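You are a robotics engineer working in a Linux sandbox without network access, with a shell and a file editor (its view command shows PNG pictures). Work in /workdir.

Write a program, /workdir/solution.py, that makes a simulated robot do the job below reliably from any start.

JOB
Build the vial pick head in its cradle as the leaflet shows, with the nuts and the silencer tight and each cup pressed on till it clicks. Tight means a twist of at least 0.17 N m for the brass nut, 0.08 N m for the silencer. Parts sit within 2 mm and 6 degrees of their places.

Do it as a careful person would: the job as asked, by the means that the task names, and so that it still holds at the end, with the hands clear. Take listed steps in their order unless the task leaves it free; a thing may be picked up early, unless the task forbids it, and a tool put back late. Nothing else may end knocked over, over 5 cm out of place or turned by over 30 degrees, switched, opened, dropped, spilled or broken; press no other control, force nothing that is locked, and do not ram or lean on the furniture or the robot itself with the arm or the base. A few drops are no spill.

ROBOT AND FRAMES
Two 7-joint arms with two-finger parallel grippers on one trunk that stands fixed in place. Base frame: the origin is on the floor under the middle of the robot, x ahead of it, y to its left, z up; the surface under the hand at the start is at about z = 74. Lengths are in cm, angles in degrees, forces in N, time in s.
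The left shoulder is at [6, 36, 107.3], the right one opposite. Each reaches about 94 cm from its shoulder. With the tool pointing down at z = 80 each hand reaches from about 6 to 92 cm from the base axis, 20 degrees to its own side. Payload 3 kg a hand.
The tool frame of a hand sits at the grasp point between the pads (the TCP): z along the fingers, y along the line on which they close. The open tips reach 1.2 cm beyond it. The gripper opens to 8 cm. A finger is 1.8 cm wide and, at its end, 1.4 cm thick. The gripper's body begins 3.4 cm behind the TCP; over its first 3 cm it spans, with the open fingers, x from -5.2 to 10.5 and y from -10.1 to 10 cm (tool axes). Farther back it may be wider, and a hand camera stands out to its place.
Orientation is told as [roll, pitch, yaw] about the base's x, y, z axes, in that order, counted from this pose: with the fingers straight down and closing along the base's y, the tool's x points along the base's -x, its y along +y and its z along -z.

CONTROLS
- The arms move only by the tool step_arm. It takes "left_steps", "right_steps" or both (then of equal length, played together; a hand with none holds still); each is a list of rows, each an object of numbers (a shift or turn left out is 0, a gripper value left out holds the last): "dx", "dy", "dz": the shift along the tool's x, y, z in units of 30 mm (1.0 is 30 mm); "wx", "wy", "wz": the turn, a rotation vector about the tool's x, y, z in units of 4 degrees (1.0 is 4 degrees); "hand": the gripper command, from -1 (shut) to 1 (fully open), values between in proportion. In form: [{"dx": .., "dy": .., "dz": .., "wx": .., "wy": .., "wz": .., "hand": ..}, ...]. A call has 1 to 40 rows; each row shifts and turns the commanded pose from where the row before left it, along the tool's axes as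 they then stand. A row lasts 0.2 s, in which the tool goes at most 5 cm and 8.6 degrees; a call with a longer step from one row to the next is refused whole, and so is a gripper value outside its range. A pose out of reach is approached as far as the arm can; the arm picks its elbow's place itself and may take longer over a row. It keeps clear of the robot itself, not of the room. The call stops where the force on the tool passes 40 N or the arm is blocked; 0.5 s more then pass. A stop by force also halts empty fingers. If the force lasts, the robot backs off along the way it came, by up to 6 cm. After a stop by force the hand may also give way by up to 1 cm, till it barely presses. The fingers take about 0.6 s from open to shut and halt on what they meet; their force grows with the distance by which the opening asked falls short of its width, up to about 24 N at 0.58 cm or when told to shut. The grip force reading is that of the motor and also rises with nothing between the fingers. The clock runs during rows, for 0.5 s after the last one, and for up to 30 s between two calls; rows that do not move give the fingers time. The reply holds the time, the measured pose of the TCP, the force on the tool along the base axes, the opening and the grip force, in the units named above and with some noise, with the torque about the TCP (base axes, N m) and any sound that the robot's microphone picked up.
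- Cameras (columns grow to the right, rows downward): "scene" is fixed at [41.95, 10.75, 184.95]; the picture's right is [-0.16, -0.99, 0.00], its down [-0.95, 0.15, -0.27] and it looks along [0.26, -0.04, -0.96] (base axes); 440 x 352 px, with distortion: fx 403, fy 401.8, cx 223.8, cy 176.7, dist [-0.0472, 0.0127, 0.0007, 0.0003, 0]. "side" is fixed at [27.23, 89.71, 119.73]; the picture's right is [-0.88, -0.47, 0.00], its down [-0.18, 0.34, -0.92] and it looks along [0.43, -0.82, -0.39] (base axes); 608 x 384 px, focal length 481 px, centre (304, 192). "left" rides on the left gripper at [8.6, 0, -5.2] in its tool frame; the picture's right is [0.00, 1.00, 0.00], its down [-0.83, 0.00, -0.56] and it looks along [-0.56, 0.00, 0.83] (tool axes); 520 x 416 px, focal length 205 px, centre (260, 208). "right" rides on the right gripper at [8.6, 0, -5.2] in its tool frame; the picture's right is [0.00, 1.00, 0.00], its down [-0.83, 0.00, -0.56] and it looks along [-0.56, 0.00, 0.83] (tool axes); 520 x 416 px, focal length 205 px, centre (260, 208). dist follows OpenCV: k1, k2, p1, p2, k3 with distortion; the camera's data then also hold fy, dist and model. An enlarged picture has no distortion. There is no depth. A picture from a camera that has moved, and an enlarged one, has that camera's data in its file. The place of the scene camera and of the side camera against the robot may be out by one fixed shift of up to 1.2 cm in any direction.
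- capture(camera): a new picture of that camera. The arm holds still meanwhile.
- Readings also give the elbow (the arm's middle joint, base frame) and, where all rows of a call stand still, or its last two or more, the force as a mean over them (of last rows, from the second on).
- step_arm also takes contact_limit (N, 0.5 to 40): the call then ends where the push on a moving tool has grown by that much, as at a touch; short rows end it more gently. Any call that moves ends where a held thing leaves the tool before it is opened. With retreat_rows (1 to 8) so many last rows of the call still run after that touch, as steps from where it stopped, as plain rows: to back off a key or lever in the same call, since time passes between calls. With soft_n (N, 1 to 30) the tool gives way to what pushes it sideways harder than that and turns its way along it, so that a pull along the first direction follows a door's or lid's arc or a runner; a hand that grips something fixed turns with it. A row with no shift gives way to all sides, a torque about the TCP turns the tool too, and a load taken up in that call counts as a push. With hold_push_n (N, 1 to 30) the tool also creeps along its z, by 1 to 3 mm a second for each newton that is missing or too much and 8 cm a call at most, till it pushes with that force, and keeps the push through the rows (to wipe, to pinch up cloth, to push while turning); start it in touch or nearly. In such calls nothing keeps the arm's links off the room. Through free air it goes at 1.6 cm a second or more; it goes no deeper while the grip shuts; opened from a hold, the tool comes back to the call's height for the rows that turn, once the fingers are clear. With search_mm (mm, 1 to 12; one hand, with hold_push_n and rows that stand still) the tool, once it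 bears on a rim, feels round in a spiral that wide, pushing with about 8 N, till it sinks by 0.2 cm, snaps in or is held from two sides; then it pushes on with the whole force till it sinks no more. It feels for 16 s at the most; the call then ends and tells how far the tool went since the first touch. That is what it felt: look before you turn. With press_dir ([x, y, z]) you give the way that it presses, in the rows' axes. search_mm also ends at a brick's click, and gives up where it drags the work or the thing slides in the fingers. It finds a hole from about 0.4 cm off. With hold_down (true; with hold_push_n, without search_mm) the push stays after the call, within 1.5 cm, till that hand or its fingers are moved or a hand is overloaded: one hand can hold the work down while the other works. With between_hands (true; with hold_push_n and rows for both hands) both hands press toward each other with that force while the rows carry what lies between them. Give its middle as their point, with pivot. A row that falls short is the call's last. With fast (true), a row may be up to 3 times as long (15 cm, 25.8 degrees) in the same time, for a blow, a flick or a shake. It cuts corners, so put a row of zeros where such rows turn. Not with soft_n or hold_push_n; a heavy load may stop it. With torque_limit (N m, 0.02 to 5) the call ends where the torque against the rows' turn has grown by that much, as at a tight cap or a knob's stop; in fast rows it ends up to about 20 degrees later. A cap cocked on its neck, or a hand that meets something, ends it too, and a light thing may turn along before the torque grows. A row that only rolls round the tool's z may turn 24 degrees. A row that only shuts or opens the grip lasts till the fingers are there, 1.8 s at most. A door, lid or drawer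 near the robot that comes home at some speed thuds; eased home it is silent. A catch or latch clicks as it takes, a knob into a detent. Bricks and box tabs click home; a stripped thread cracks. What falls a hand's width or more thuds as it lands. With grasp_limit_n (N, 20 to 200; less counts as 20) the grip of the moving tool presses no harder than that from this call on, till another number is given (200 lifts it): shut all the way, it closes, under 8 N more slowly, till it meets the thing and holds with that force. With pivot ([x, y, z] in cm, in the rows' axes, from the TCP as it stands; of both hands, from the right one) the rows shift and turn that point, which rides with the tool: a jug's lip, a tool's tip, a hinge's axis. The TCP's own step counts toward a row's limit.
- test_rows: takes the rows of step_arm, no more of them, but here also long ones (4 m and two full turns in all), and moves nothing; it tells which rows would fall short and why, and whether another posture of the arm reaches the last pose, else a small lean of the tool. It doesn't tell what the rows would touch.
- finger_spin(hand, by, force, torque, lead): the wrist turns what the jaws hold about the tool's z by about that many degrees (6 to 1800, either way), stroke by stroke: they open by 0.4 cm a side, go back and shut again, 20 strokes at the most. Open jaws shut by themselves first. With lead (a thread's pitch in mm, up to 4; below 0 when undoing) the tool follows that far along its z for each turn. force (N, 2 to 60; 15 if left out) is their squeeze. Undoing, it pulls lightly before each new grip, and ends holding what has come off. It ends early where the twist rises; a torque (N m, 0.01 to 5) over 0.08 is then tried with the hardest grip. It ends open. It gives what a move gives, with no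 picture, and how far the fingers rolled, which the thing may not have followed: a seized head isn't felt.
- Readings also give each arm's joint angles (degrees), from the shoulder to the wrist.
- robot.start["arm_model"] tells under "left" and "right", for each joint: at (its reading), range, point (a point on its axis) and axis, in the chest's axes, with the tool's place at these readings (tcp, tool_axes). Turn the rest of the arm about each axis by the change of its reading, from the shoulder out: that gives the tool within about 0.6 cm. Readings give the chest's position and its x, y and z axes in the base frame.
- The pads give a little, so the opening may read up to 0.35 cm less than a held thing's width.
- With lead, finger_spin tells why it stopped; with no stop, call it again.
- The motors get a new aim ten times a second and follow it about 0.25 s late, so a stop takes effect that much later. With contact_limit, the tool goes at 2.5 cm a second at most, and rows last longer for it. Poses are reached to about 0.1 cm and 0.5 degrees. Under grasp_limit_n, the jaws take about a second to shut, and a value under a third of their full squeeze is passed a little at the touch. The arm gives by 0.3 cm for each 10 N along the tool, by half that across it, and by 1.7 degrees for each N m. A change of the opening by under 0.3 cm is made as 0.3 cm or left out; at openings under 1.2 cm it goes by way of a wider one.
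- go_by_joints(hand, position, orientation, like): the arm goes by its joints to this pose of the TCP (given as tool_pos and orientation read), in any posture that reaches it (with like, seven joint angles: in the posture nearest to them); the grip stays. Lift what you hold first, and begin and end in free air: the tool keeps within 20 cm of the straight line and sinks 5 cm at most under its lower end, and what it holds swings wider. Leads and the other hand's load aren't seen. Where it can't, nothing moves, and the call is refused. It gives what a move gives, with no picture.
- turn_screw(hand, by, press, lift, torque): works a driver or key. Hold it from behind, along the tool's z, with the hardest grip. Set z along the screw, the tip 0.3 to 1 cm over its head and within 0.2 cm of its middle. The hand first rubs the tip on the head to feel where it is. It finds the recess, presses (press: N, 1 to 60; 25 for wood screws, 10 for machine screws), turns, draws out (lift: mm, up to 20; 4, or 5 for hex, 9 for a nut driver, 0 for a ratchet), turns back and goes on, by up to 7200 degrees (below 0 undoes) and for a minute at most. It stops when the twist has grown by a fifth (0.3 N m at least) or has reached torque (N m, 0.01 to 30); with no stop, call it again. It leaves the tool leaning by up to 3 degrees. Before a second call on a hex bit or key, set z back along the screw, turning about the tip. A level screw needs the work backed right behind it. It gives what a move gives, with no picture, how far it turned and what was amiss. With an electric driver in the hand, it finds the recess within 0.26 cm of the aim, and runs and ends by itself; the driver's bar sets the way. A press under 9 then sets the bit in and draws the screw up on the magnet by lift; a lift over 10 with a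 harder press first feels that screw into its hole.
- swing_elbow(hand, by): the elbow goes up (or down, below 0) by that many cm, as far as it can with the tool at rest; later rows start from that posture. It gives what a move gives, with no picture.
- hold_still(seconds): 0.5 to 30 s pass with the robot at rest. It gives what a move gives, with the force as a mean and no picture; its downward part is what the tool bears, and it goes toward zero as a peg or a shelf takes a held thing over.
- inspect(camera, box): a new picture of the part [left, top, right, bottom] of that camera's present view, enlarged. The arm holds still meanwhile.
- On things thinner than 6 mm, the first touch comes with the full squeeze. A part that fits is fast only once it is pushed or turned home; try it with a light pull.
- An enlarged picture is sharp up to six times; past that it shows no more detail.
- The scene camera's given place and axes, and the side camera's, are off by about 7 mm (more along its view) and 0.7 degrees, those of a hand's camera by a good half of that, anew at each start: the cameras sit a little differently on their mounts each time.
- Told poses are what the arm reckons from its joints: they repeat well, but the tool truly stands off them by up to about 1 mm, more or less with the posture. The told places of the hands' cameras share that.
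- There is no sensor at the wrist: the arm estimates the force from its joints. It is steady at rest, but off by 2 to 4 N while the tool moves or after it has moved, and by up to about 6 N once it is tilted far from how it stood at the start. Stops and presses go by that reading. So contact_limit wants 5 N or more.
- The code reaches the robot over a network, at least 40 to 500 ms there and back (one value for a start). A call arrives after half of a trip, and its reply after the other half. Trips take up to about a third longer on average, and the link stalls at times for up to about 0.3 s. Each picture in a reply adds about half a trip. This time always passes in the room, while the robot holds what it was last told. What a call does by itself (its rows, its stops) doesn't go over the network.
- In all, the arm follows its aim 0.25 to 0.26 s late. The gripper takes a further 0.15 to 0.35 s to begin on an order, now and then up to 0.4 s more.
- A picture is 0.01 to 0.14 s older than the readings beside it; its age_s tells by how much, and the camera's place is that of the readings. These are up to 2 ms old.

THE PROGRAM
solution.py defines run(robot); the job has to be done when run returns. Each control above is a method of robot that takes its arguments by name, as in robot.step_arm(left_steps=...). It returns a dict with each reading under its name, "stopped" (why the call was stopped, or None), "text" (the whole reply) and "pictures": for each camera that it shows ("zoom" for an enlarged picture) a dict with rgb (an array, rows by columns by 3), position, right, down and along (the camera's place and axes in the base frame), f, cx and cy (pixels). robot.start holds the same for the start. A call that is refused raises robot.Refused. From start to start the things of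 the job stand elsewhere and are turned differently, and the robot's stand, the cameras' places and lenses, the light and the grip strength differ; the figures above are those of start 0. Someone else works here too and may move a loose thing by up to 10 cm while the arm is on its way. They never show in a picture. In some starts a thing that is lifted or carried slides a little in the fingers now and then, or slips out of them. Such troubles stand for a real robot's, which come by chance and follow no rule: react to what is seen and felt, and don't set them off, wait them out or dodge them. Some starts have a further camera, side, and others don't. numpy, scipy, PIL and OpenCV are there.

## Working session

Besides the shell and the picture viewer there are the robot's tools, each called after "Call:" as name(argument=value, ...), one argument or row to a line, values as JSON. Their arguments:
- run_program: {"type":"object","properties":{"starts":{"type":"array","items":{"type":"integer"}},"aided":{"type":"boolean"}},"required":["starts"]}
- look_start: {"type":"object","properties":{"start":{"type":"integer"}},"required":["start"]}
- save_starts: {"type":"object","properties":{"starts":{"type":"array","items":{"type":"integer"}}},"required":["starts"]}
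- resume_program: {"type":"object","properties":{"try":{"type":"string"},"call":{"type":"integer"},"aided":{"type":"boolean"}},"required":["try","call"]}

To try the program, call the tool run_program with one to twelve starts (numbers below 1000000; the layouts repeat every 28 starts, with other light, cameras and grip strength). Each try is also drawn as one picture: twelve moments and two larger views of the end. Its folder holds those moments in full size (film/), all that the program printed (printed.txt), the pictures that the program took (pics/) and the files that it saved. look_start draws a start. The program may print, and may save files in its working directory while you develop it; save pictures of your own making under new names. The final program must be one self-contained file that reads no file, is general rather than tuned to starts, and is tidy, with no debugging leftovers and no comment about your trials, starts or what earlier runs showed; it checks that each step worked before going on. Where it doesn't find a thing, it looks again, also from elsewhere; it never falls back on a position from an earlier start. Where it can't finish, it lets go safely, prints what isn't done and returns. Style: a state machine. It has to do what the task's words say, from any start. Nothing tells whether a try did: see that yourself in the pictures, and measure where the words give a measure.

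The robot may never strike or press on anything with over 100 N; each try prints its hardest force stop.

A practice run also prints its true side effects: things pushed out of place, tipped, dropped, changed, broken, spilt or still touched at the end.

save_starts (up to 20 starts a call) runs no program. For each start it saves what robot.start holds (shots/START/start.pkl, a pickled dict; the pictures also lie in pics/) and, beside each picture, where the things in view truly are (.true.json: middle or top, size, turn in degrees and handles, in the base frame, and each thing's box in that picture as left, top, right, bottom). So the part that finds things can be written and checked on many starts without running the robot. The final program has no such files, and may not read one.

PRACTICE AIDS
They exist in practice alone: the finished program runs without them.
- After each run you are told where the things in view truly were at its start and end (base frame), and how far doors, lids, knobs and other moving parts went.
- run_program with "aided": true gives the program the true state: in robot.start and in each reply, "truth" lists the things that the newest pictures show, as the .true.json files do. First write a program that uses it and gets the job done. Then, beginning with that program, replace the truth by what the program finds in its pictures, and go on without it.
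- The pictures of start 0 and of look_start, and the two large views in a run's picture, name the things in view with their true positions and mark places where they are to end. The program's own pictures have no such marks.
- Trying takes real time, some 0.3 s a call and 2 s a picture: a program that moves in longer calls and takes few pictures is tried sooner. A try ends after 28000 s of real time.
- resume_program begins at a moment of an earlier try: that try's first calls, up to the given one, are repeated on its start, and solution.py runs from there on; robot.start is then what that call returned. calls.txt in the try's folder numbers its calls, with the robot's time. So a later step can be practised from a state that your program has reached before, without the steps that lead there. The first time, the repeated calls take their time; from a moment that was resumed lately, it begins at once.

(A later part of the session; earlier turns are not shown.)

```bash
cd /workdir && ls -la . dev dev/src && cat dev/src/10_head.py
```

```text
.:
total 36
drwxr-xr-x  7 agent agent 4096 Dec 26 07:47 .
drwxr-xr-x 22 root  root  4096 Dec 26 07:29 ..
drwxr-xr-x  3 agent agent 4096 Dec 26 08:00 dev
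drwxr-xr-x  2 agent agent 4096 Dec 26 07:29 pics
drwxr-xr-x 17 agent agent 4096 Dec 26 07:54 runs
drwxr-xr-x 16 agent agent 4096 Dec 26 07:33 shots
-rw-r--r--  1 agent agent 3584 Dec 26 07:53 solution.py
drwxr-xr-x  3 agent agent 4096 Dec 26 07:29 start0

dev:
total 4032
drwxr-xr-x 3 agent agent    4096 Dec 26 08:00 .
drwxr-xr-x 7 agent agent    4096 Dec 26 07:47 ..
-rw-r--r-- 1 agent agent    3928 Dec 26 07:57 ba.pkl
-rw-r--r-- 1 agent agent     311 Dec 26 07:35 e1.py
-rw-r--r-- 1 agent agent    1391 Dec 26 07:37 e2.py
-rw-r--r-- 1 agent agent    1631 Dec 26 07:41 e3.py
-rw-r--r-- 1 agent agent     951 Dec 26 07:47 e4.py
-rw-r--r-- 1 agent agent     845 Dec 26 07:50 e5.py
-rw-r--r-- 1 agent agent    1580 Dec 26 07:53 e6.py
-rw-r--r-- 1 agent agent    2004 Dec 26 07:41 lib.py
-rw-r--r-- 1 agent agent  787149 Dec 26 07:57 m.png
-rw-r--r-- 1 agent agent  580945 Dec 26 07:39 m2.png
-rw-r--r-- 1 agent agent 2655816 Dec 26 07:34 m_scene.png
-rwxr-xr-x 1 agent agent      44 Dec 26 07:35 mk.sh
-rw-r--r-- 1 agent agent     872 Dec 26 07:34 mont.py
-rw-r--r-- 1 agent agent    1101 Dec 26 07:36 show.py
drwxr-xr-x 2 agent agent    4096 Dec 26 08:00 src
-rw-r--r-- 1 agent agent    1008 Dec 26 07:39 t1.py
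-rw-r--r-- 1 agent agent     695 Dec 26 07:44 t2.py
-rw-r--r-- 1 agent agent    2982 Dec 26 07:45 t3.py
-rw-r--r-- 1 agent agent    1556 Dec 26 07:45 t4.py
-rw-r--r-- 1 agent agent     902 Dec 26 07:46 t5.py
-rw-r--r-- 1 agent agent    1211 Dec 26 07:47 t6.py
-rw-r--r-- 1 agent agent     855 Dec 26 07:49 t7.py
-rw-r--r-- 1 agent agent    2110 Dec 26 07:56 t8.py
-rw-r--r-- 1 agent agent    1501 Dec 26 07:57 t9.py
-rw-r--r-- 1 agent agent    1306 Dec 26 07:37 top.py

dev/src:
total 48
drwxr-xr-x 2 agent agent  4096 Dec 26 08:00 .
drwxr-xr-x 3 agent agent  4096 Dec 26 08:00 ..
-rw-r--r-- 1 agent agent  6329 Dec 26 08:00 10_head.py
-rw-r--r-- 1 agent agent 16544 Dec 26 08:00 20_vision.py
-rw-r--r-- 1 agent agent  8949 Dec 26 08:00 30_hand.py
"""Builds the vial pick head in its cradle, in the order of the leaflet.

Each hand camera is first calibrated on the manifold's holes. The parts are then found by colour and
measured by fitting their known outlines to the pictures. A part that the fitting hand cannot reach
upright is fetched by the other hand and stood on the bench where both reach it.
Lengths are in cm, angles in degrees, forces in N, twists in N m.
"""
from dataclasses import dataclass, replace

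import cv2
import numpy as np
from scipy import ndimage
from scipy.optimize import least_squares
from scipy.spatial.transform import Rotation

UP = np.array([0.0, 0.0, 1.0])

# The robot.
TOOL_DOWN = np.diag([-1.0, 1.0, -1.0])
CAMERA_AXES = np.array([[0, 1, 0], [-0.8269, 0, -0.5623], [-0.5623, 0, 0.8269]]).T
CAMERA_PLACE = np.array([8.63, 0.0, -5.15])
CAMERA_F, CAMERA_SIZE = 204.6, np.array([520, 416])
WRIST_REACH, WRIST_BACK, WRIST_ASIDE = 71.75, 20.7, 8.8
PAD_HALF, PAD_TIP, PAD_THICK = 0.9, 0.99, 0.94
BENCH_GUESS = 74.0

# The manifold: distances along it from its middle hole toward the port, heights over its top.
MANIFOLD_HEIGHT = 4.57
STEM_HOLES = (5.0, 2.5, 0.0, -2.5, -5.0)
STUDS = (9.0, -9.0)
PORT = 13.4
STUD_TOP, COLLAR_TOP, PLATE_TOP, BARB_FOOT, STEM_TOP = 2.5, 0.4, 1.4, 3.3, 4.2

# The keeper plate, the rack and the leaflet.
PLATE_SIZE = np.array([20.8, 3.4, 1.0])
RACK_SIZE, RACK_PITCH = np.array([23.4, 4.4, 1.6]), 3.8
LEAFLET_LEAN, LEAFLET_HEIGHT = 28.0, 26.0


class Trouble(Exception):
    """A step did not work and has to be tried again."""


# ---------------------------------------------------------------- geometry

def unit(v):
    return np.asarray(v, float) / np.linalg.norm(v)


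def turn(vector):
    return Rotation.from_rotvec(np.array(vector, float), degrees=True).as_matrix()


def heading(v):
    return np.degrees(np.arctan2(v[1], v[0]))


def bearing(angle):
    return np.array([np.cos(np.radians(angle)), np.sin(np.radians(angle)), 0.0])


def level_gap(a, b):
    return float(np.hypot(a[0] - b[0], a[1] - b[1]))


def at_height(p, z):
    return np.array([p[0], p[1], z], float)


def angle_between(a, b):
    return float(np.degrees(np.arctan2(np.linalg.norm(np.cross(a, b)), np.dot(a, b))))


def swing(a, b):
    """The shortest turn from direction a to direction b, as a rotation vector."""
    axis = np.cross(a, b)
    size = np.linalg.norm(axis)
    return axis / size * angle_between(a, b) if size > 1e-9 else np.zeros(3)


def tool_axes(yaw, lean=(0.0, 0.0, 0.0)):
    """The tool pointing down, turned by yaw and then leant by a level rotation vector."""
    return turn(lean) @ turn(UP * yaw) @ TOOL_DOWN


def yaw_and_lean(axes):
    lean = swing(-UP, axes[:, 2])
    return heading(-(turn(-lean) @ axes)[:, 0]), lean


def frame_about(axis):
    """Right-handed axes whose third is the given direction."""
    first = unit(np.cross([0.0, 1.0, 0.0] if abs(axis[1]) < 0.9 else [1.0, 0.0, 0.0], axis))
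    return np.column_stack([first, np.cross(axis, first), axis])


def ring(count):
    angle = np.linspace(0, 2 * np.pi, count, endpoint=False)
    return np.column_stack([np.cos(angle), np.sin(angle), np.zeros(count)])


def corners(low, high):
    return np.array(np.meshgrid(*zip(low, high))).reshape(3, -1).T


def block_points(origin, along, low, high, spacing=0.7):
    """Points on the top and the sides of an upright block, given in the frame of a level direction."""
    ticks = [np.linspace(a, b, int(np.ceil((b - a) / spacing)) + 1) for a, b in zip(low, high)]
    grid = np.array(np.meshgrid(*ticks)).reshape(3, -1).T
    skin = np.isclose(grid, high).any(1) | np.isclose(grid[:, :2], low[:2]).any(1)
    return origin + grid[skin] @ np.array([along, np.cross(UP, along), UP])


# ---------------------------------------------------------------- parts

@dataclass(frozen=True)
class Shape:
    """A round part: its profile as (radius, height) from the foot up, and how it is seen and held."""
    name: str
    profile: tuple
    grip_height: float
    grip_width: float
    tint: tuple = None
    bore: tuple = None

    @property
    def height(self):
        return self.profile[-1][1]

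    @property
    def radius(self):
        return max(r for r, _ in self.profile)


YELLOW, BLUE, RED = (0.5, 0.5, -1.0), (-1.0, 0.0, 1.0), (1.0, -0.5, -0.5)
STEM = Shape('stem', ((0.38, 0), (0.48, 0.12), (0.48, 1.2), (0.9, 1.2), (0.9, 1.6), (0.6, 1.6), (0.6, 4.4),
                      (0.48, 4.52), (0.28, 4.52), (0.28, 4.9), (0.32, 4.95), (0.32, 5.15), (0.2, 5.4)),
             3.6, 1.2, bore=(0.13, 5.4))
SILENCER = Shape('silencer', ((0.4, 0), (0.48, 0.08), (0.48, 0.6), (0.95, 0.6), (0.95, 4.1), (0.78, 4.3)), 3.4, 1.9)
NUT = Shape('nut', ((0.64, 0), (0.64, 0.9), (1.0, 0.9), (1.1, 1.0), (1.1, 1.75), (0.95, 1.9)), 1.65, 2.2, YELLOW)
SPACER = Shape('spacer', ((0.9, 0), (0.95, 0.05), (0.95, 1.75), (0.9, 1.8)), 1.5, 1.9, YELLOW)
CUP = Shape('cup', ((0.79, 0), (0.79, 0.9), (0.5, 1.1), (0.77, 1.33), (0.5, 1.6), (0.77, 2.0), (0.77, 2.05)),
            1.35, 1.58, BLUE)


@dataclass(eq=False)
class Part:
    """A round part somewhere: the middle of its foot and its axis. Its lowest `sunk` cm are hidden."""
    shape: Shape
    foot: np.ndarray
    axis: np.ndarray
    sunk: float = 0.0

    def point(self, height):
        return self.foot + self.axis * height

    @property
    def middle(self):
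        return self.point(self.shape.height / 2)

    @property
    def tilt(self):
        return angle_between(self.axis, UP)

    def moved(self, axes, origin):
        """The part given in a frame, told in the frame around that."""
        return replace(self, foot=axes @ self.foot + origin, axis=axes @ self.axis)

    def seen_from(self, axes, origin):
        return self.moved(axes.T, -axes.T @ origin)

    def skin(self):
        circle = ring(12) @ frame_about(self.axis).T
        return np.vstack([self.point(z) + r * circle for r, z in self.shape.profile])


@dataclass
class Bar:
    """A long level thing: the middle of its top and the direction of its length."""
    top: np.ndarray
    along: np.ndarray

    def point(self, along, across=0.0, up=0.0):
        return self.top + along * self.along + across * np.cross(UP, self.along) + up * UP

    def skin(self, size):
        return block_points(self.top, self.along, -size * [0.5, 0.5, 1], size * [0.5, 0.5, 0])
```

```bash
cd /workdir && cat dev/src/20_vision.py
```

```text
# ---------------------------------------------------------------- pictures

class View:
    """A hand camera's picture with the pose of the tool at that moment."""

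    def __init__(self, picture, tool_pos, mount):
        self.rgb = np.asarray(picture['rgb'], np.float32)
        self.f, self.centre = picture['f'], np.array([picture['cx'], picture['cy']])
        self.size = np.array(self.rgb.shape[1::-1])
        told = np.column_stack([picture['right'], picture['down'], picture['along']])
        self.tool_axes = Rotation.from_matrix(told @ CAMERA_AXES.T).as_matrix()
        self.tool_pos = np.array(tool_pos, float)
        self.remount(mount)

    def remount(self, mount):
        self.pos, self.axes = camera_pose(self.tool_pos, self.tool_axes, mount)

    def project(self, points):
        local = (np.asarray(points) - self.pos) @ self.axes
        return self.centre + self.f * local[..., :2] / np.maximum(local[..., 2:], 0.1)

    def on_level(self, pixels, z):
        """Where the rays of these pixels meet the level plane at height z."""
        pixels = np.asarray(pixels, float)
        rays = np.concatenate([(pixels - self.centre) / self.f, np.ones_like(pixels[..., :1])], -1) @ self.axes.T
        return self.pos + rays * ((z - self.pos[2]) / np.minimum(rays[..., 2:], -1e-3))

    def scale(self, point):
        """Pixels per cm at that point."""
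        return self.f / max((point - self.pos) @ self.axes[:, 2], 1.0)

    def shows(self, pixels, border=1.0):
        return ((pixels > border) & (pixels < self.size - border)).all(-1)

    @property
    def grey(self):
        return self.rgb.mean(2)

    def balanced(self):
        """The picture with the bench, which is most of its paler half, made neutral grey."""
        pixels = self.rgb[::4, ::4].reshape(-1, 3)
        pale = pixels[pixels.min(1) >= 0.8 * np.percentile(pixels.min(1), 75)]
        return self.rgb / np.maximum(np.median(pale, axis=0), 1.0)

    def clear_of_hand(self, width):
        """The pixels that the gripper's body and its fingers do not cover."""
        mask = np.ones(self.rgb.shape[:2], np.uint8)
        for low, high in finger_boxes(width) + [((-2.5, -10, -4.5), (2.5, 10, -3.3))]:
            box = corners(np.array(low) - 0.15, np.array(high) + 0.15) @ self.tool_axes.T + self.tool_pos
            cv2.fillConvexPoly(mask, cv2.convexHull(self.project(box).astype(np.int32)), 0)
        return mask


def camera_pose(pos, axes, mount):
    """The camera's place and axes for a pose of the tool and a mounting error (shift, turn)."""
    told = axes @ CAMERA_AXES
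    return pos + axes @ CAMERA_PLACE + told @ mount[:3], told @ turn(mount[3:6])


def sample(image, pixels):
    return ndimage.map_coordinates(image, [pixels[..., 1] - 0.5, pixels[..., 0] - 0.5], order=1, mode='nearest')


class Plan:
    """A picture redrawn as seen from straight above, true to scale at one height."""

    def __init__(self, view, z, low, high, step, width):
        self.low, self.step, self.z = np.array(low[:2], float), step, z
        shape = np.ceil((np.array(high[:2]) - self.low) / step).astype(int)
        pixels = view.project(self.point(np.moveaxis(np.indices(shape[::-1])[::-1], 0, -1)))
        maps = (pixels - 0.5).astype(np.float32)
        self.rgb = cv2.remap(view.balanced().astype(np.float32), maps, None, cv2.INTER_LINEAR)
        self.valid = view.shows(pixels) & (cv2.remap(view.clear_of_hand(width), maps, None, cv2.INTER_NEAREST) > 0)
        self.grey = self.rgb.mean(2)

    def point(self, cell):
        flat = self.low + np.asarray(cell, float) * self.step
        return np.concatenate([flat, np.full_like(flat[..., :1], self.z)], -1)

    def disc(self, diameter):
        return cv2.getStructuringElement(cv2.MORPH_ELLIPSE, (int(diameter / self.step) // 2 * 2 + 1,) * 2)

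    def bars(self, mask, length, width):
        """The patches of a mask whose length and width lie in these ranges, the best filled first."""
        found = []
        for contour in cv2.findContours((mask & self.valid).astype(np.uint8), cv2.RETR_EXTERNAL, 1)[0]:
            centre, sides, angle = cv2.minAreaRect(contour)
            long_side, short_side = max(sides) * self.step, min(sides) * self.step
            if length[0] < long_side < length[1] and width[0] < short_side < width[1]:
                fill = cv2.contourArea(contour) / (sides[0] * sides[1])
                found.append((fill, Bar(self.point(centre), bearing(angle + 90 * (sides[1] > sides[0])))))
        return [bar for fill, bar in sorted(found, key=lambda item: -item[0]) if fill > 0.55]

    def dark_spots(self, radius, contrast):
        """The middles of round spots that are darker than everything just around them."""
        light = np.log(self.grey + 0.03)
        reach = int(np.ceil(1.9 * radius / self.step))
        distance = np.hypot(*np.mgrid[-reach:reach + 1, -reach:reach + 1]) * self.step / radius
        inner, outer = (distance <= 0.75).astype(np.float32), ((distance > 1.35) & (distance <= 1.9))
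        smooth = cv2.GaussianBlur(light, (0, 0), 0.2 * radius / self.step)
        score = cv2.erode(smooth, outer.astype(np.uint8)) - cv2.filter2D(light, -1, inner / inner.sum())
        score[cv2.erode(self.valid.astype(np.uint8), np.ones(distance.shape, np.uint8)) == 0] = 0
        score = cv2.GaussianBlur(score, (0, 0), 0.2 * radius / self.step)
        peaks = (score > contrast) & (score == ndimage.maximum_filter(score, 2 * reach + 1))
        return self.point(np.argwhere(peaks)[:, ::-1])


def steepest(values, offsets, blur):
    """For each row of samples: the offset at which it rises most steeply, and how steeply."""
    slope = np.maximum(ndimage.gaussian_filter1d(values, blur, axis=-1, order=1, mode='nearest'), 0)
    peak = slope.argmax(-1)[..., None]
    weight = slope ** 3 * (np.abs(np.arange(len(offsets)) - peak) <= 2 * blur) + 1e-30
    return (weight * offsets).sum(-1) / weight.sum(-1), slope.max(-1)


def fit_hole(view, image, centre, radius, normal=UP):
    """The middle of the dark round hole next to a given point, in the plane through it, or None."""
    spokes = ring(48) @ frame_about(normal).T
    reach = radius + np.linspace(-0.45, 0.45, 41) * radius
    for _ in range(3):
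        pixels = view.project(centre + spokes[:, None] * reach[:, None])
        if not view.shows(pixels).all():
            return None
        edge, _ = steepest(sample(image, pixels), reach, 3)
        terms = np.column_stack([ring(48)[:, :2], np.ones(48)])
        fit = least_squares(lambda q: terms @ q - edge, [0, 0, radius], loss='cauchy', f_scale=0.03 * radius)
        centre = centre + frame_about(normal)[:, :2] @ fit.x[:2]
    round_enough = np.percentile(np.abs(fit.fun), 75) < 0.06 * radius and abs(fit.x[2] / radius - 1) < 0.2
    return centre if round_enough else None


def row_of_spots(spots, stations, slack):
    """The bar on which the most spots lie at the given stations, with the spot for each station met."""
    best = (None, {})
    for i, first in enumerate(spots):
        for second in spots[:i]:
            if abs(level_gap(first, second) - abs(stations[1] - stations[0])) > slack:
                continue
            for along in (unit(second - first), unit(first - second)):
                for station in stations:
                    bar = Bar(first - station * along, along)
                    for _ in range(2):
                        gaps = np.linalg.norm(spots - np.array([bar.point(s) for s in stations])[:, None], axis=2)
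                        met = {s: spots[g.argmin()] for s, g in zip(stations, gaps) if g.min() < slack + 0.04 * abs(s)}
                        bar = bar_through(met) if len(met) > 1 else bar
                    if len(met) > len(best[1]):
                        best = (bar, met)
    return best


def bar_through(points):
    """The bar that passes best through points given by their stations along it."""
    stations, places = np.array(list(points)), np.array(list(points.values()))
    along = unit(at_height((stations - stations.mean()) @ (places - places.mean(0)), 0))
    return Bar(places.mean(0) - stations.mean() * along, along)


def outline(part, view):
    """Points of the part's outline in its own frame, with their outward normals in the picture."""
    frame, profile = frame_about(part.axis), np.array(part.shape.profile)
    eye = frame.T @ (view.pos - part.foot)
    points, tangents, inner = [], [], []
    for radius, z in profile:
        circle = ring(max(12, int(radius * 70)))
        points.append(radius * circle + z * UP)
        tangents.append(np.cross(UP, circle))
        inner.append(np.tile(z * UP, (len(circle), 1)))
    circles = [view.project(part.foot + p @ frame.T) for p in points]
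    mask = np.zeros(view.rgb.shape[:2], np.uint8)
    for (r0, z0), (r1, z1), pair in zip(profile, profile[1:], zip(circles, circles[1:])):
        hull = cv2.convexHull(np.clip((np.vstack(pair) - 0.5) * 16, -1e5, 1e5).astype(np.int32))
        cv2.fillConvexPoly(mask, hull, 1, shift=4)
        if z1 - z0 < 0.15:
            continue
        graze = (r0 + (r1 - r0) * (eye[2] - z0) / (z1 - z0)) / max(np.hypot(eye[0], eye[1]), 1e-6)
        share = np.linspace(0.1, 0.9, max(2, int((z1 - z0) / 0.1)))[:, None]
        for side in (-1, 1) if abs(graze) < 1 else ():
            spoke = bearing(heading(eye) + side * np.degrees(np.arccos(graze)))
            low, high = r0 * spoke + z0 * UP, r1 * spoke + z1 * UP
            points.append(low + share * (high - low))
            tangents.append(np.tile(unit(high - low), (len(share), 1)))
            inner.append((z0 + share * (z1 - z0)) * UP)
    count = sum(len(p) for p in points)
    if part.shape.bore and eye[2] > part.shape.bore[1] + 1:
        points.append(part.shape.bore[0] * ring(40) + part.shape.bore[1] * UP)
        tangents.append(np.cross(UP, ring(40)))
        inner.append(np.tile(part.shape.bore[1] * UP, (40, 1)))
    points, tangents, inner = np.vstack(points), np.vstack(tangents), np.vstack(inner)
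    pixels, ahead, within = (view.project(part.foot + p @ frame.T) for p in (points, points + 0.01 * tangents, inner))
    normals = (ahead - pixels)[:, ::-1] * [1, -1]
    normals /= np.linalg.norm(normals, axis=1, keepdims=True) + 1e-12
    normals *= np.sign(((pixels - within) * normals).sum(1, keepdims=True))
    on_bore = np.arange(len(points)) >= count
    outside = sample(mask.astype(np.float32), pixels + 1.3 * normals) < 0.3
    keep = (outside | on_bore) & view.shows(pixels, 4) & (points[:, 2] >= part.sunk - 1e-6)
    return points[keep], normals[keep], on_bore[keep]


class Edges:
    """The slopes of a picture in which a part's outline stands out."""

    def __init__(self, view, shape):
        image, self.tinted = view.balanced(), shape.tint is not None
        layers = [-(image @ shape.tint)] if self.tinted else [image.mean(2), 2 * (image @ YELLOW)]
        layers = [cv2.GaussianBlur(layer.astype(np.float32), (0, 0), 1.3) for layer in layers]
        self.slopes = [np.gradient(layer)[::-1] for layer in layers]
        self.faint = 0.012 if self.tinted else 0.006

    def across(self, pixels, normals, on_bore):
        """How strongly the picture changes along the normals, one row for each outline point."""
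        slope = [sample(x, pixels) * normals[:, :1] + sample(y, pixels) * normals[:, 1:] for x, y in self.slopes]
        if self.tinted:
            return np.maximum(slope[0], 0)
        return np.where(on_bore[:, None], np.maximum(slope[0], 0), np.hypot(*slope))

    def likely(self, strength):
        return strength / (strength + 2 * self.faint)


def shift_to_match(part, view, edges, reach):
    """The shift in the picture at which the part's outline meets the most edges."""
    points, normals, on_bore = (a[::2] for a in outline(part, view))
    if len(points) < 10:
        return np.zeros(2)
    pixels = view.project(part.foot + points @ frame_about(part.axis).T)
    reach = reach * view.scale(part.middle)
    ticks = np.arange(-reach, reach + 1, max(2.0, reach / 25))
    shifts = np.array(np.meshgrid(ticks, ticks)).reshape(2, -1).T
    weight = np.where(on_bore, 2.0, 1.0)
    return shifts[(weight @ edges.likely(edges.across(pixels[:, None] + shifts, normals, on_bore))).argmax()]


def fit_part(guess, views, loose, lean=0.01, reach=0.0, slide=UP):
    """Fits a part's outline to pictures; returns the part and the share of its outline that was found.

    `loose` tells how far the guess may be out along the base axes (or, as a matrix, along its columns) and
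    `lean` how far its axis may be. With `reach` the part is first sought that far off in the last picture,
    in the plane whose normal is `slide`.
    """
    edges = [Edges(view, guess.shape) for view in views]
    spread = np.diag(loose) if np.ndim(loose) == 1 else np.asarray(loose)
    start, pivot = frame_about(guess.axis), guess.shape.grip_height * UP

    def pose(q):
        frame = start @ turn([q[3], q[4], 0])
        return guess.foot + start @ pivot + q[:3] - frame @ pivot, frame

    def part_at(q):
        foot, frame = pose(q)
        return replace(guess, foot=foot, axis=frame[:, 2])

    q = np.zeros(6)
    if reach:
        view = views[-1]
        pixel = view.project(guess.middle) + shift_to_match(guess, view, edges[-1], reach)
        ray = view.axes @ np.append((pixel - view.centre) / view.f, 1.0)
        q[:3] = view.pos + ray * ((guess.middle - view.pos) @ slide) / (ray @ slide) - guess.middle
    for window in (0.16, 0.09, 0.06):
        part, marks, total = part_at(q), [], 0
        for view, edge in zip(views, edges):
            points, normals, on_bore = outline(part, view)
            if len(points) < 10:
                return guess, 0.0
            world = part.foot + points @ frame_about(part.axis).T
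            pixels, scale = view.project(world), view.scale(part.middle)
            steps = np.arange(-1, 1.01, 0.05) * max(window * scale, 3.0)
            strength = edge.across(pixels[:, None] + steps[:, None] * normals[:, None], normals, on_bore)
            peak = (strength * (1 - 0.5 * (steps / steps[-1]) ** 2)).argmax(1)
            weight = strength ** 4 * (np.abs(steps - steps[peak][:, None]) <= 2.0) + 1e-30
            found = pixels + normals * ((weight * steps).sum(1) / weight.sum(1))[:, None]
            best = strength[np.arange(len(peak)), peak]
            good = (best > edge.faint) & (peak > 0) & (peak < len(steps) - 1)
            own = (world - part.foot) @ pose(q)[1]
            marks.append((view, own[good], normals[good], found[good], scale, np.sqrt(edge.likely(best[good]))))
            total += len(points)

        def misfit(q):
            foot, frame = pose(q)
            return np.concatenate([(((view.project(foot + own @ frame.T) - found) * normals).sum(1) + q[5]) / scale
                                   for view, own, normals, found, scale, _ in marks])

        def cost(q):
            miss = misfit(q) / 0.02
            robust = np.sign(miss) * np.sqrt(np.log1p(miss ** 2)) * np.concatenate([m[5] for m in marks])
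            return np.concatenate([0.5 * robust, np.linalg.solve(spread, q[:3]), q[3:5] / lean, q[5:] / 0.5])

        q = least_squares(cost, q, x_scale=[0.1, 0.1, 0.1, min(lean, 3), min(lean, 3), 1], max_nfev=25).x
    slack = max(0.035, 1.2 / min(m[4] for m in marks))
    return part_at(q), float((np.abs(misfit(q)) < slack).sum() / total)


def coloured_patches(view, width, z):
    """The yellow and the blue patches of a part's size, as (tint, place at height z, has a dark middle)."""
    image, clear = view.balanced(), view.clear_of_hand(width)
    image = cv2.GaussianBlur(image.astype(np.float32), (0, 0), 0.8)
    light = image.mean(2) + 0.12
    reddish = cv2.dilate(((image[..., 0] - image[..., 1]) / light > 0.62).astype(np.uint8), np.ones((5, 5)))
    found = []
    for tint, limit in ((YELLOW, 0.42), (BLUE, 0.5)):
        mask = (image @ tint / light > limit) & (clear > 0)
        labels, count = ndimage.label(ndimage.binary_fill_holes(mask))
        for label, box in enumerate(ndimage.find_objects(labels), 1):
            patch = labels[box] == label
            pixel = np.array(ndimage.center_of_mass(patch))[::-1] + [box[1].start + 0.5, box[0].start + 0.5]
            place = view.on_level(pixel, z)
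            area = patch.sum() / view.scale(place) ** 2 * (unit(place - view.pos) @ view.axes[:, 2])
            if 1.3 < area < 12 and reddish[box][patch].mean() < 0.3 and level_gap(place, view.pos) < 60:
                found.append((tint, place))
    return found
```

```bash
cd /workdir && cat dev/src/30_hand.py
```

```text
# ---------------------------------------------------------------- the arms

def finger_boxes(width):
    """The room that the fingers take, as (low, high) corners in the tool's frame."""
    steps = ((0.9, 0.0, 1.45, -0.6, 1.15), (1.05, 0.5, 2.1, -1.5, -0.6), (1.05, 0.9, 2.7, -3.4, -1.5))
    return [((-x, min(side * (width / 2 + a), side * (width / 2 + b)), z0),
             (x, max(side * (width / 2 + a), side * (width / 2 + b)), z1))
            for x, a, b, z0, z1 in steps for side in (-1, 1)]


BODY_BOXES = [((-2.2, -10.3, -6.0), (2.2, 10.3, -3.4)), ((-3.0, -10.3, -15.0), (3.0, 10.3, -6.0)),
              ((-5.2, -1.8, -8.3), (-2.2, 1.8, -4.6)), ((7.7, -1.5, -8.3), (11.1, 1.5, -4.9)),
              ((2.2, -0.6, -10.5), (8.0, 0.6, -6.6)), ((-4.4, -4.4, -24.0), (4.4, 4.4, -10.5))]


class Hand:
    """One arm with its gripper and its camera."""

    def __init__(self, robot, name, readings):
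        self.robot, self.name, self.readings = robot, name, readings
        self.side = 1 if name == 'left' else -1
        shoulder = np.array(robot.start['arm_model'][name]['point'][0])
        self.shoulder = np.array(readings['chest position']) + shoulder @ np.array(readings['chest axes'])
        self.mount = np.zeros(6)
        self.held = None
        self.at_rest = False

    @property
    def pos(self):
        return np.array(self.readings[self.name + '_tool_pos'], float)

    @property
    def axes(self):
        angles = self.readings[self.name + '_orientation']
        return Rotation.from_euler('xyz', angles, degrees=True).as_matrix() @ TOOL_DOWN

    @property
    def width(self):
        return float(self.readings[self.name + '_gripper_width'])

    def wrist(self, pos, axes):
        """Where the wrist is when the arm stretches toward this pose."""
        back = pos - WRIST_BACK * axes[:, 2]
        inward = self.shoulder - back
        return back + WRIST_ASIDE * unit(inward - (inward @ axes[:, 2]) * axes[:, 2])

    def spare_reach(self, pos, axes=TOOL_DOWN):
        return WRIST_REACH - np.linalg.norm(self.wrist(pos, axes) - self.shoulder)

    def within_reach(self, pos, axes=TOOL_DOWN, spare=3.0):
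        """That place, drawn toward the shoulder as far as is needed to reach it with ease."""
        pos = np.array(pos, float)
        for _ in range(3):
            pos += unit(at_height(self.shoulder - pos, 0)) * max(0.0, spare - self.spare_reach(pos, axes))
        return pos

    def unwrap(self, yaw, pos):
        """That yaw as the last joint reaches it at this place."""
        middle = heading(pos - self.shoulder) - 45 * self.side
        return middle + (yaw - middle + 180) % 360 - 180

    def spare_turn(self, yaw, pos):
        return 164 - abs(self.unwrap(yaw, pos) - heading(pos - self.shoulder) + 45 * self.side)

    def call(self, control, **arguments):
        try:
            reply = getattr(self.robot, control)(**arguments)
        except self.robot.Refused as refusal:
            raise Trouble(f'{control} was refused: {refusal}') from refusal
        self.readings.update(reply)
        self.at_rest = control == 'hold_still'
        return reply

    def play(self, rows, **options):
        for first in range(0, len(rows), 40):
            reply = self.call('step_arm', **{self.name + '_steps': rows[first:first + 40]}, **options)
            if reply['stopped']:
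                break
        return reply

    def rows(self, poses, pace):
        """Rows along straight lines through the poses, easing in and out at each."""
        rows, pos, axes = [], self.pos, self.axes
        for end_pos, end_axes in poses:
            (yaw0, lean0), (yaw1, lean1) = yaw_and_lean(axes), yaw_and_lean(end_axes)
            yaw0, yaw1, start = self.unwrap(yaw0, pos), self.unwrap(yaw1, end_pos), pos
            upright = max(np.linalg.norm(lean0), np.linalg.norm(lean1)) < 2
            need = max(np.linalg.norm(end_pos - pos) / pace,
                       (abs(yaw1 - yaw0) + np.linalg.norm(lean1 - lean0)) / (8.0 if upright else 7.0))
            speeds = np.ones(max(1, int(np.ceil(need))))
            if need > 1:
                speeds = np.concatenate([[0.5], speeds, [0.3]])
            for share in np.cumsum(speeds) / speeds.sum():
                next_pos = start + share * (end_pos - start)
                next_axes = tool_axes(yaw0 + share * (yaw1 - yaw0), lean0 + share * (lean1 - lean0))
                spin = Rotation.from_matrix(axes.T @ next_axes).as_rotvec(degrees=True)
                step = np.concatenate([axes.T @ (next_pos - pos) / 3, spin / 4])
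                rows.append(dict(zip(('dx', 'dy', 'dz', 'wx', 'wy', 'wz'), step.tolist())))
                pos, axes = next_pos, next_axes
            rows.append({'dz': 0.0})
        return rows[:-1]

    def go(self, *poses, width=None, pace=None):
        """Moves through free air, and checks that the tool got there."""
        rows = self.rows(poses, pace or (2.5 if self.held else 4.0))
        if width is not None:
            rows[0]['hand'] = width / 4 - 1
        for _ in range(2):
            stopped = self.play(rows)['stopped']
            if stopped:
                raise Trouble(f'the {self.name} arm was stopped: {stopped}')
            twist = Rotation.from_matrix(self.axes.T @ poses[-1][1]).magnitude()
            if np.linalg.norm(self.pos - poses[-1][0]) < 0.6 and np.degrees(twist) < 2.5:
                return
            rows = self.rows(poses[-1:], 2.0)
        raise Trouble(f'the {self.name} arm fell short of its aim')

    def travel(self, pos, axes, over, width=None):
        """Goes to a pose by rising, crossing no lower than `over`, and sinking."""
        poses = []
        if self.pos[2] < over - 0.3:
            poses.append((self.within_reach(at_height(self.pos, over), self.axes, 0.0), self.axes))
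        if pos[2] < over - 0.3:
            poses.append((self.within_reach(at_height(pos, over), axes, 0.0), axes))
        self.go(*poses, (pos, axes), width=width)

    def align(self, pos, axes, point=(0.0, 0.0, 0.0), slack=0.03):
        """Corrects the pose till a point of the tool's frame is over its place."""
        aim = pos + axes @ point
        for _ in range(6):
            miss = aim - self.pos - self.axes @ point
            twisted = np.degrees(Rotation.from_matrix(self.axes.T @ axes).magnitude()) > 0.35
            if np.hypot(miss[0], miss[1]) < slack and abs(miss[2]) < 0.12 and not twisted:
                break
            end = axes if twisted else self.axes
            if self.play(self.rows([(aim - end @ point, end)], 1.0))['stopped']:
                raise Trouble(f'the {self.name} hand met something while lining up')

    def feel(self, shift, force, pace=0.3):
        """Moves by a shift till the tool meets that force; tells whether it did."""
        return bool(self.play(self.rows([(self.pos + shift, self.axes)], pace), contact_limit=force)['stopped'])

    def grip(self, width):
        self.play([{'hand': width / 4 - 1}])

    def rest(self):
        if not self.at_rest:
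            self.call('hold_still', seconds=0.5)

    def look(self, points=None):
        """A picture, enlarged to these points if any are given."""
        self.rest()
        if points is None:
            picture = self.robot.capture(camera=self.name)['pictures'][self.name]
        else:
            pos, axes = camera_pose(self.pos, self.axes, self.mount)
            local = (np.asarray(points) - pos) @ axes
            pixels = CAMERA_SIZE / 2 + CAMERA_F * local[:, :2] / np.maximum(local[:, 2:], 1.0)
            low, high = np.clip(pixels.min(0), 0, CAMERA_SIZE), np.clip(pixels.max(0), 0, CAMERA_SIZE)
            size = CAMERA_SIZE * max(((high - low) / CAMERA_SIZE).max(), 0.17)
            low = np.clip((low + high - size) / 2, 0, CAMERA_SIZE - size)
            box = [int(round(v)) for v in (*low, *(low + size))]
            picture = self.robot.inspect(camera=self.name, box=box)['pictures']['zoom']
        return View(picture, self.pos, self.mount)

    def look_at(self, part, margin):
        skin = part.skin()
        return self.look(corners(skin.min(0) - margin, skin.max(0) + margin))

    def clearance(self, pos, axes, width, obstacles, bench):
        """How far the hand stays from the obstacles and from the bench in this pose."""
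        low, high = np.array(finger_boxes(width) + BODY_BOXES).transpose(1, 0, 2)
        middle, half = (low + high) / 2, (high - low) / 2
        wrist = self.wrist(pos, axes)
        over_bench = min((pos[2] + middle @ axes[2] - half @ np.abs(axes[2])).min(), wrist[2] - 6.5) - bench
        local = (obstacles - pos) @ axes
        near = local[(np.abs(local - [3, 0, -11]) < [11, 13, 15]).all(1)]
        outside = np.abs(near[:, None] - middle) - half
        gaps = np.linalg.norm(np.maximum(outside, 0), axis=2) + np.minimum(outside.max(2), 0)
        return min(gaps.min(initial=3.0), np.linalg.norm(obstacles - wrist, axis=1).min() - 6.5), over_bench
```

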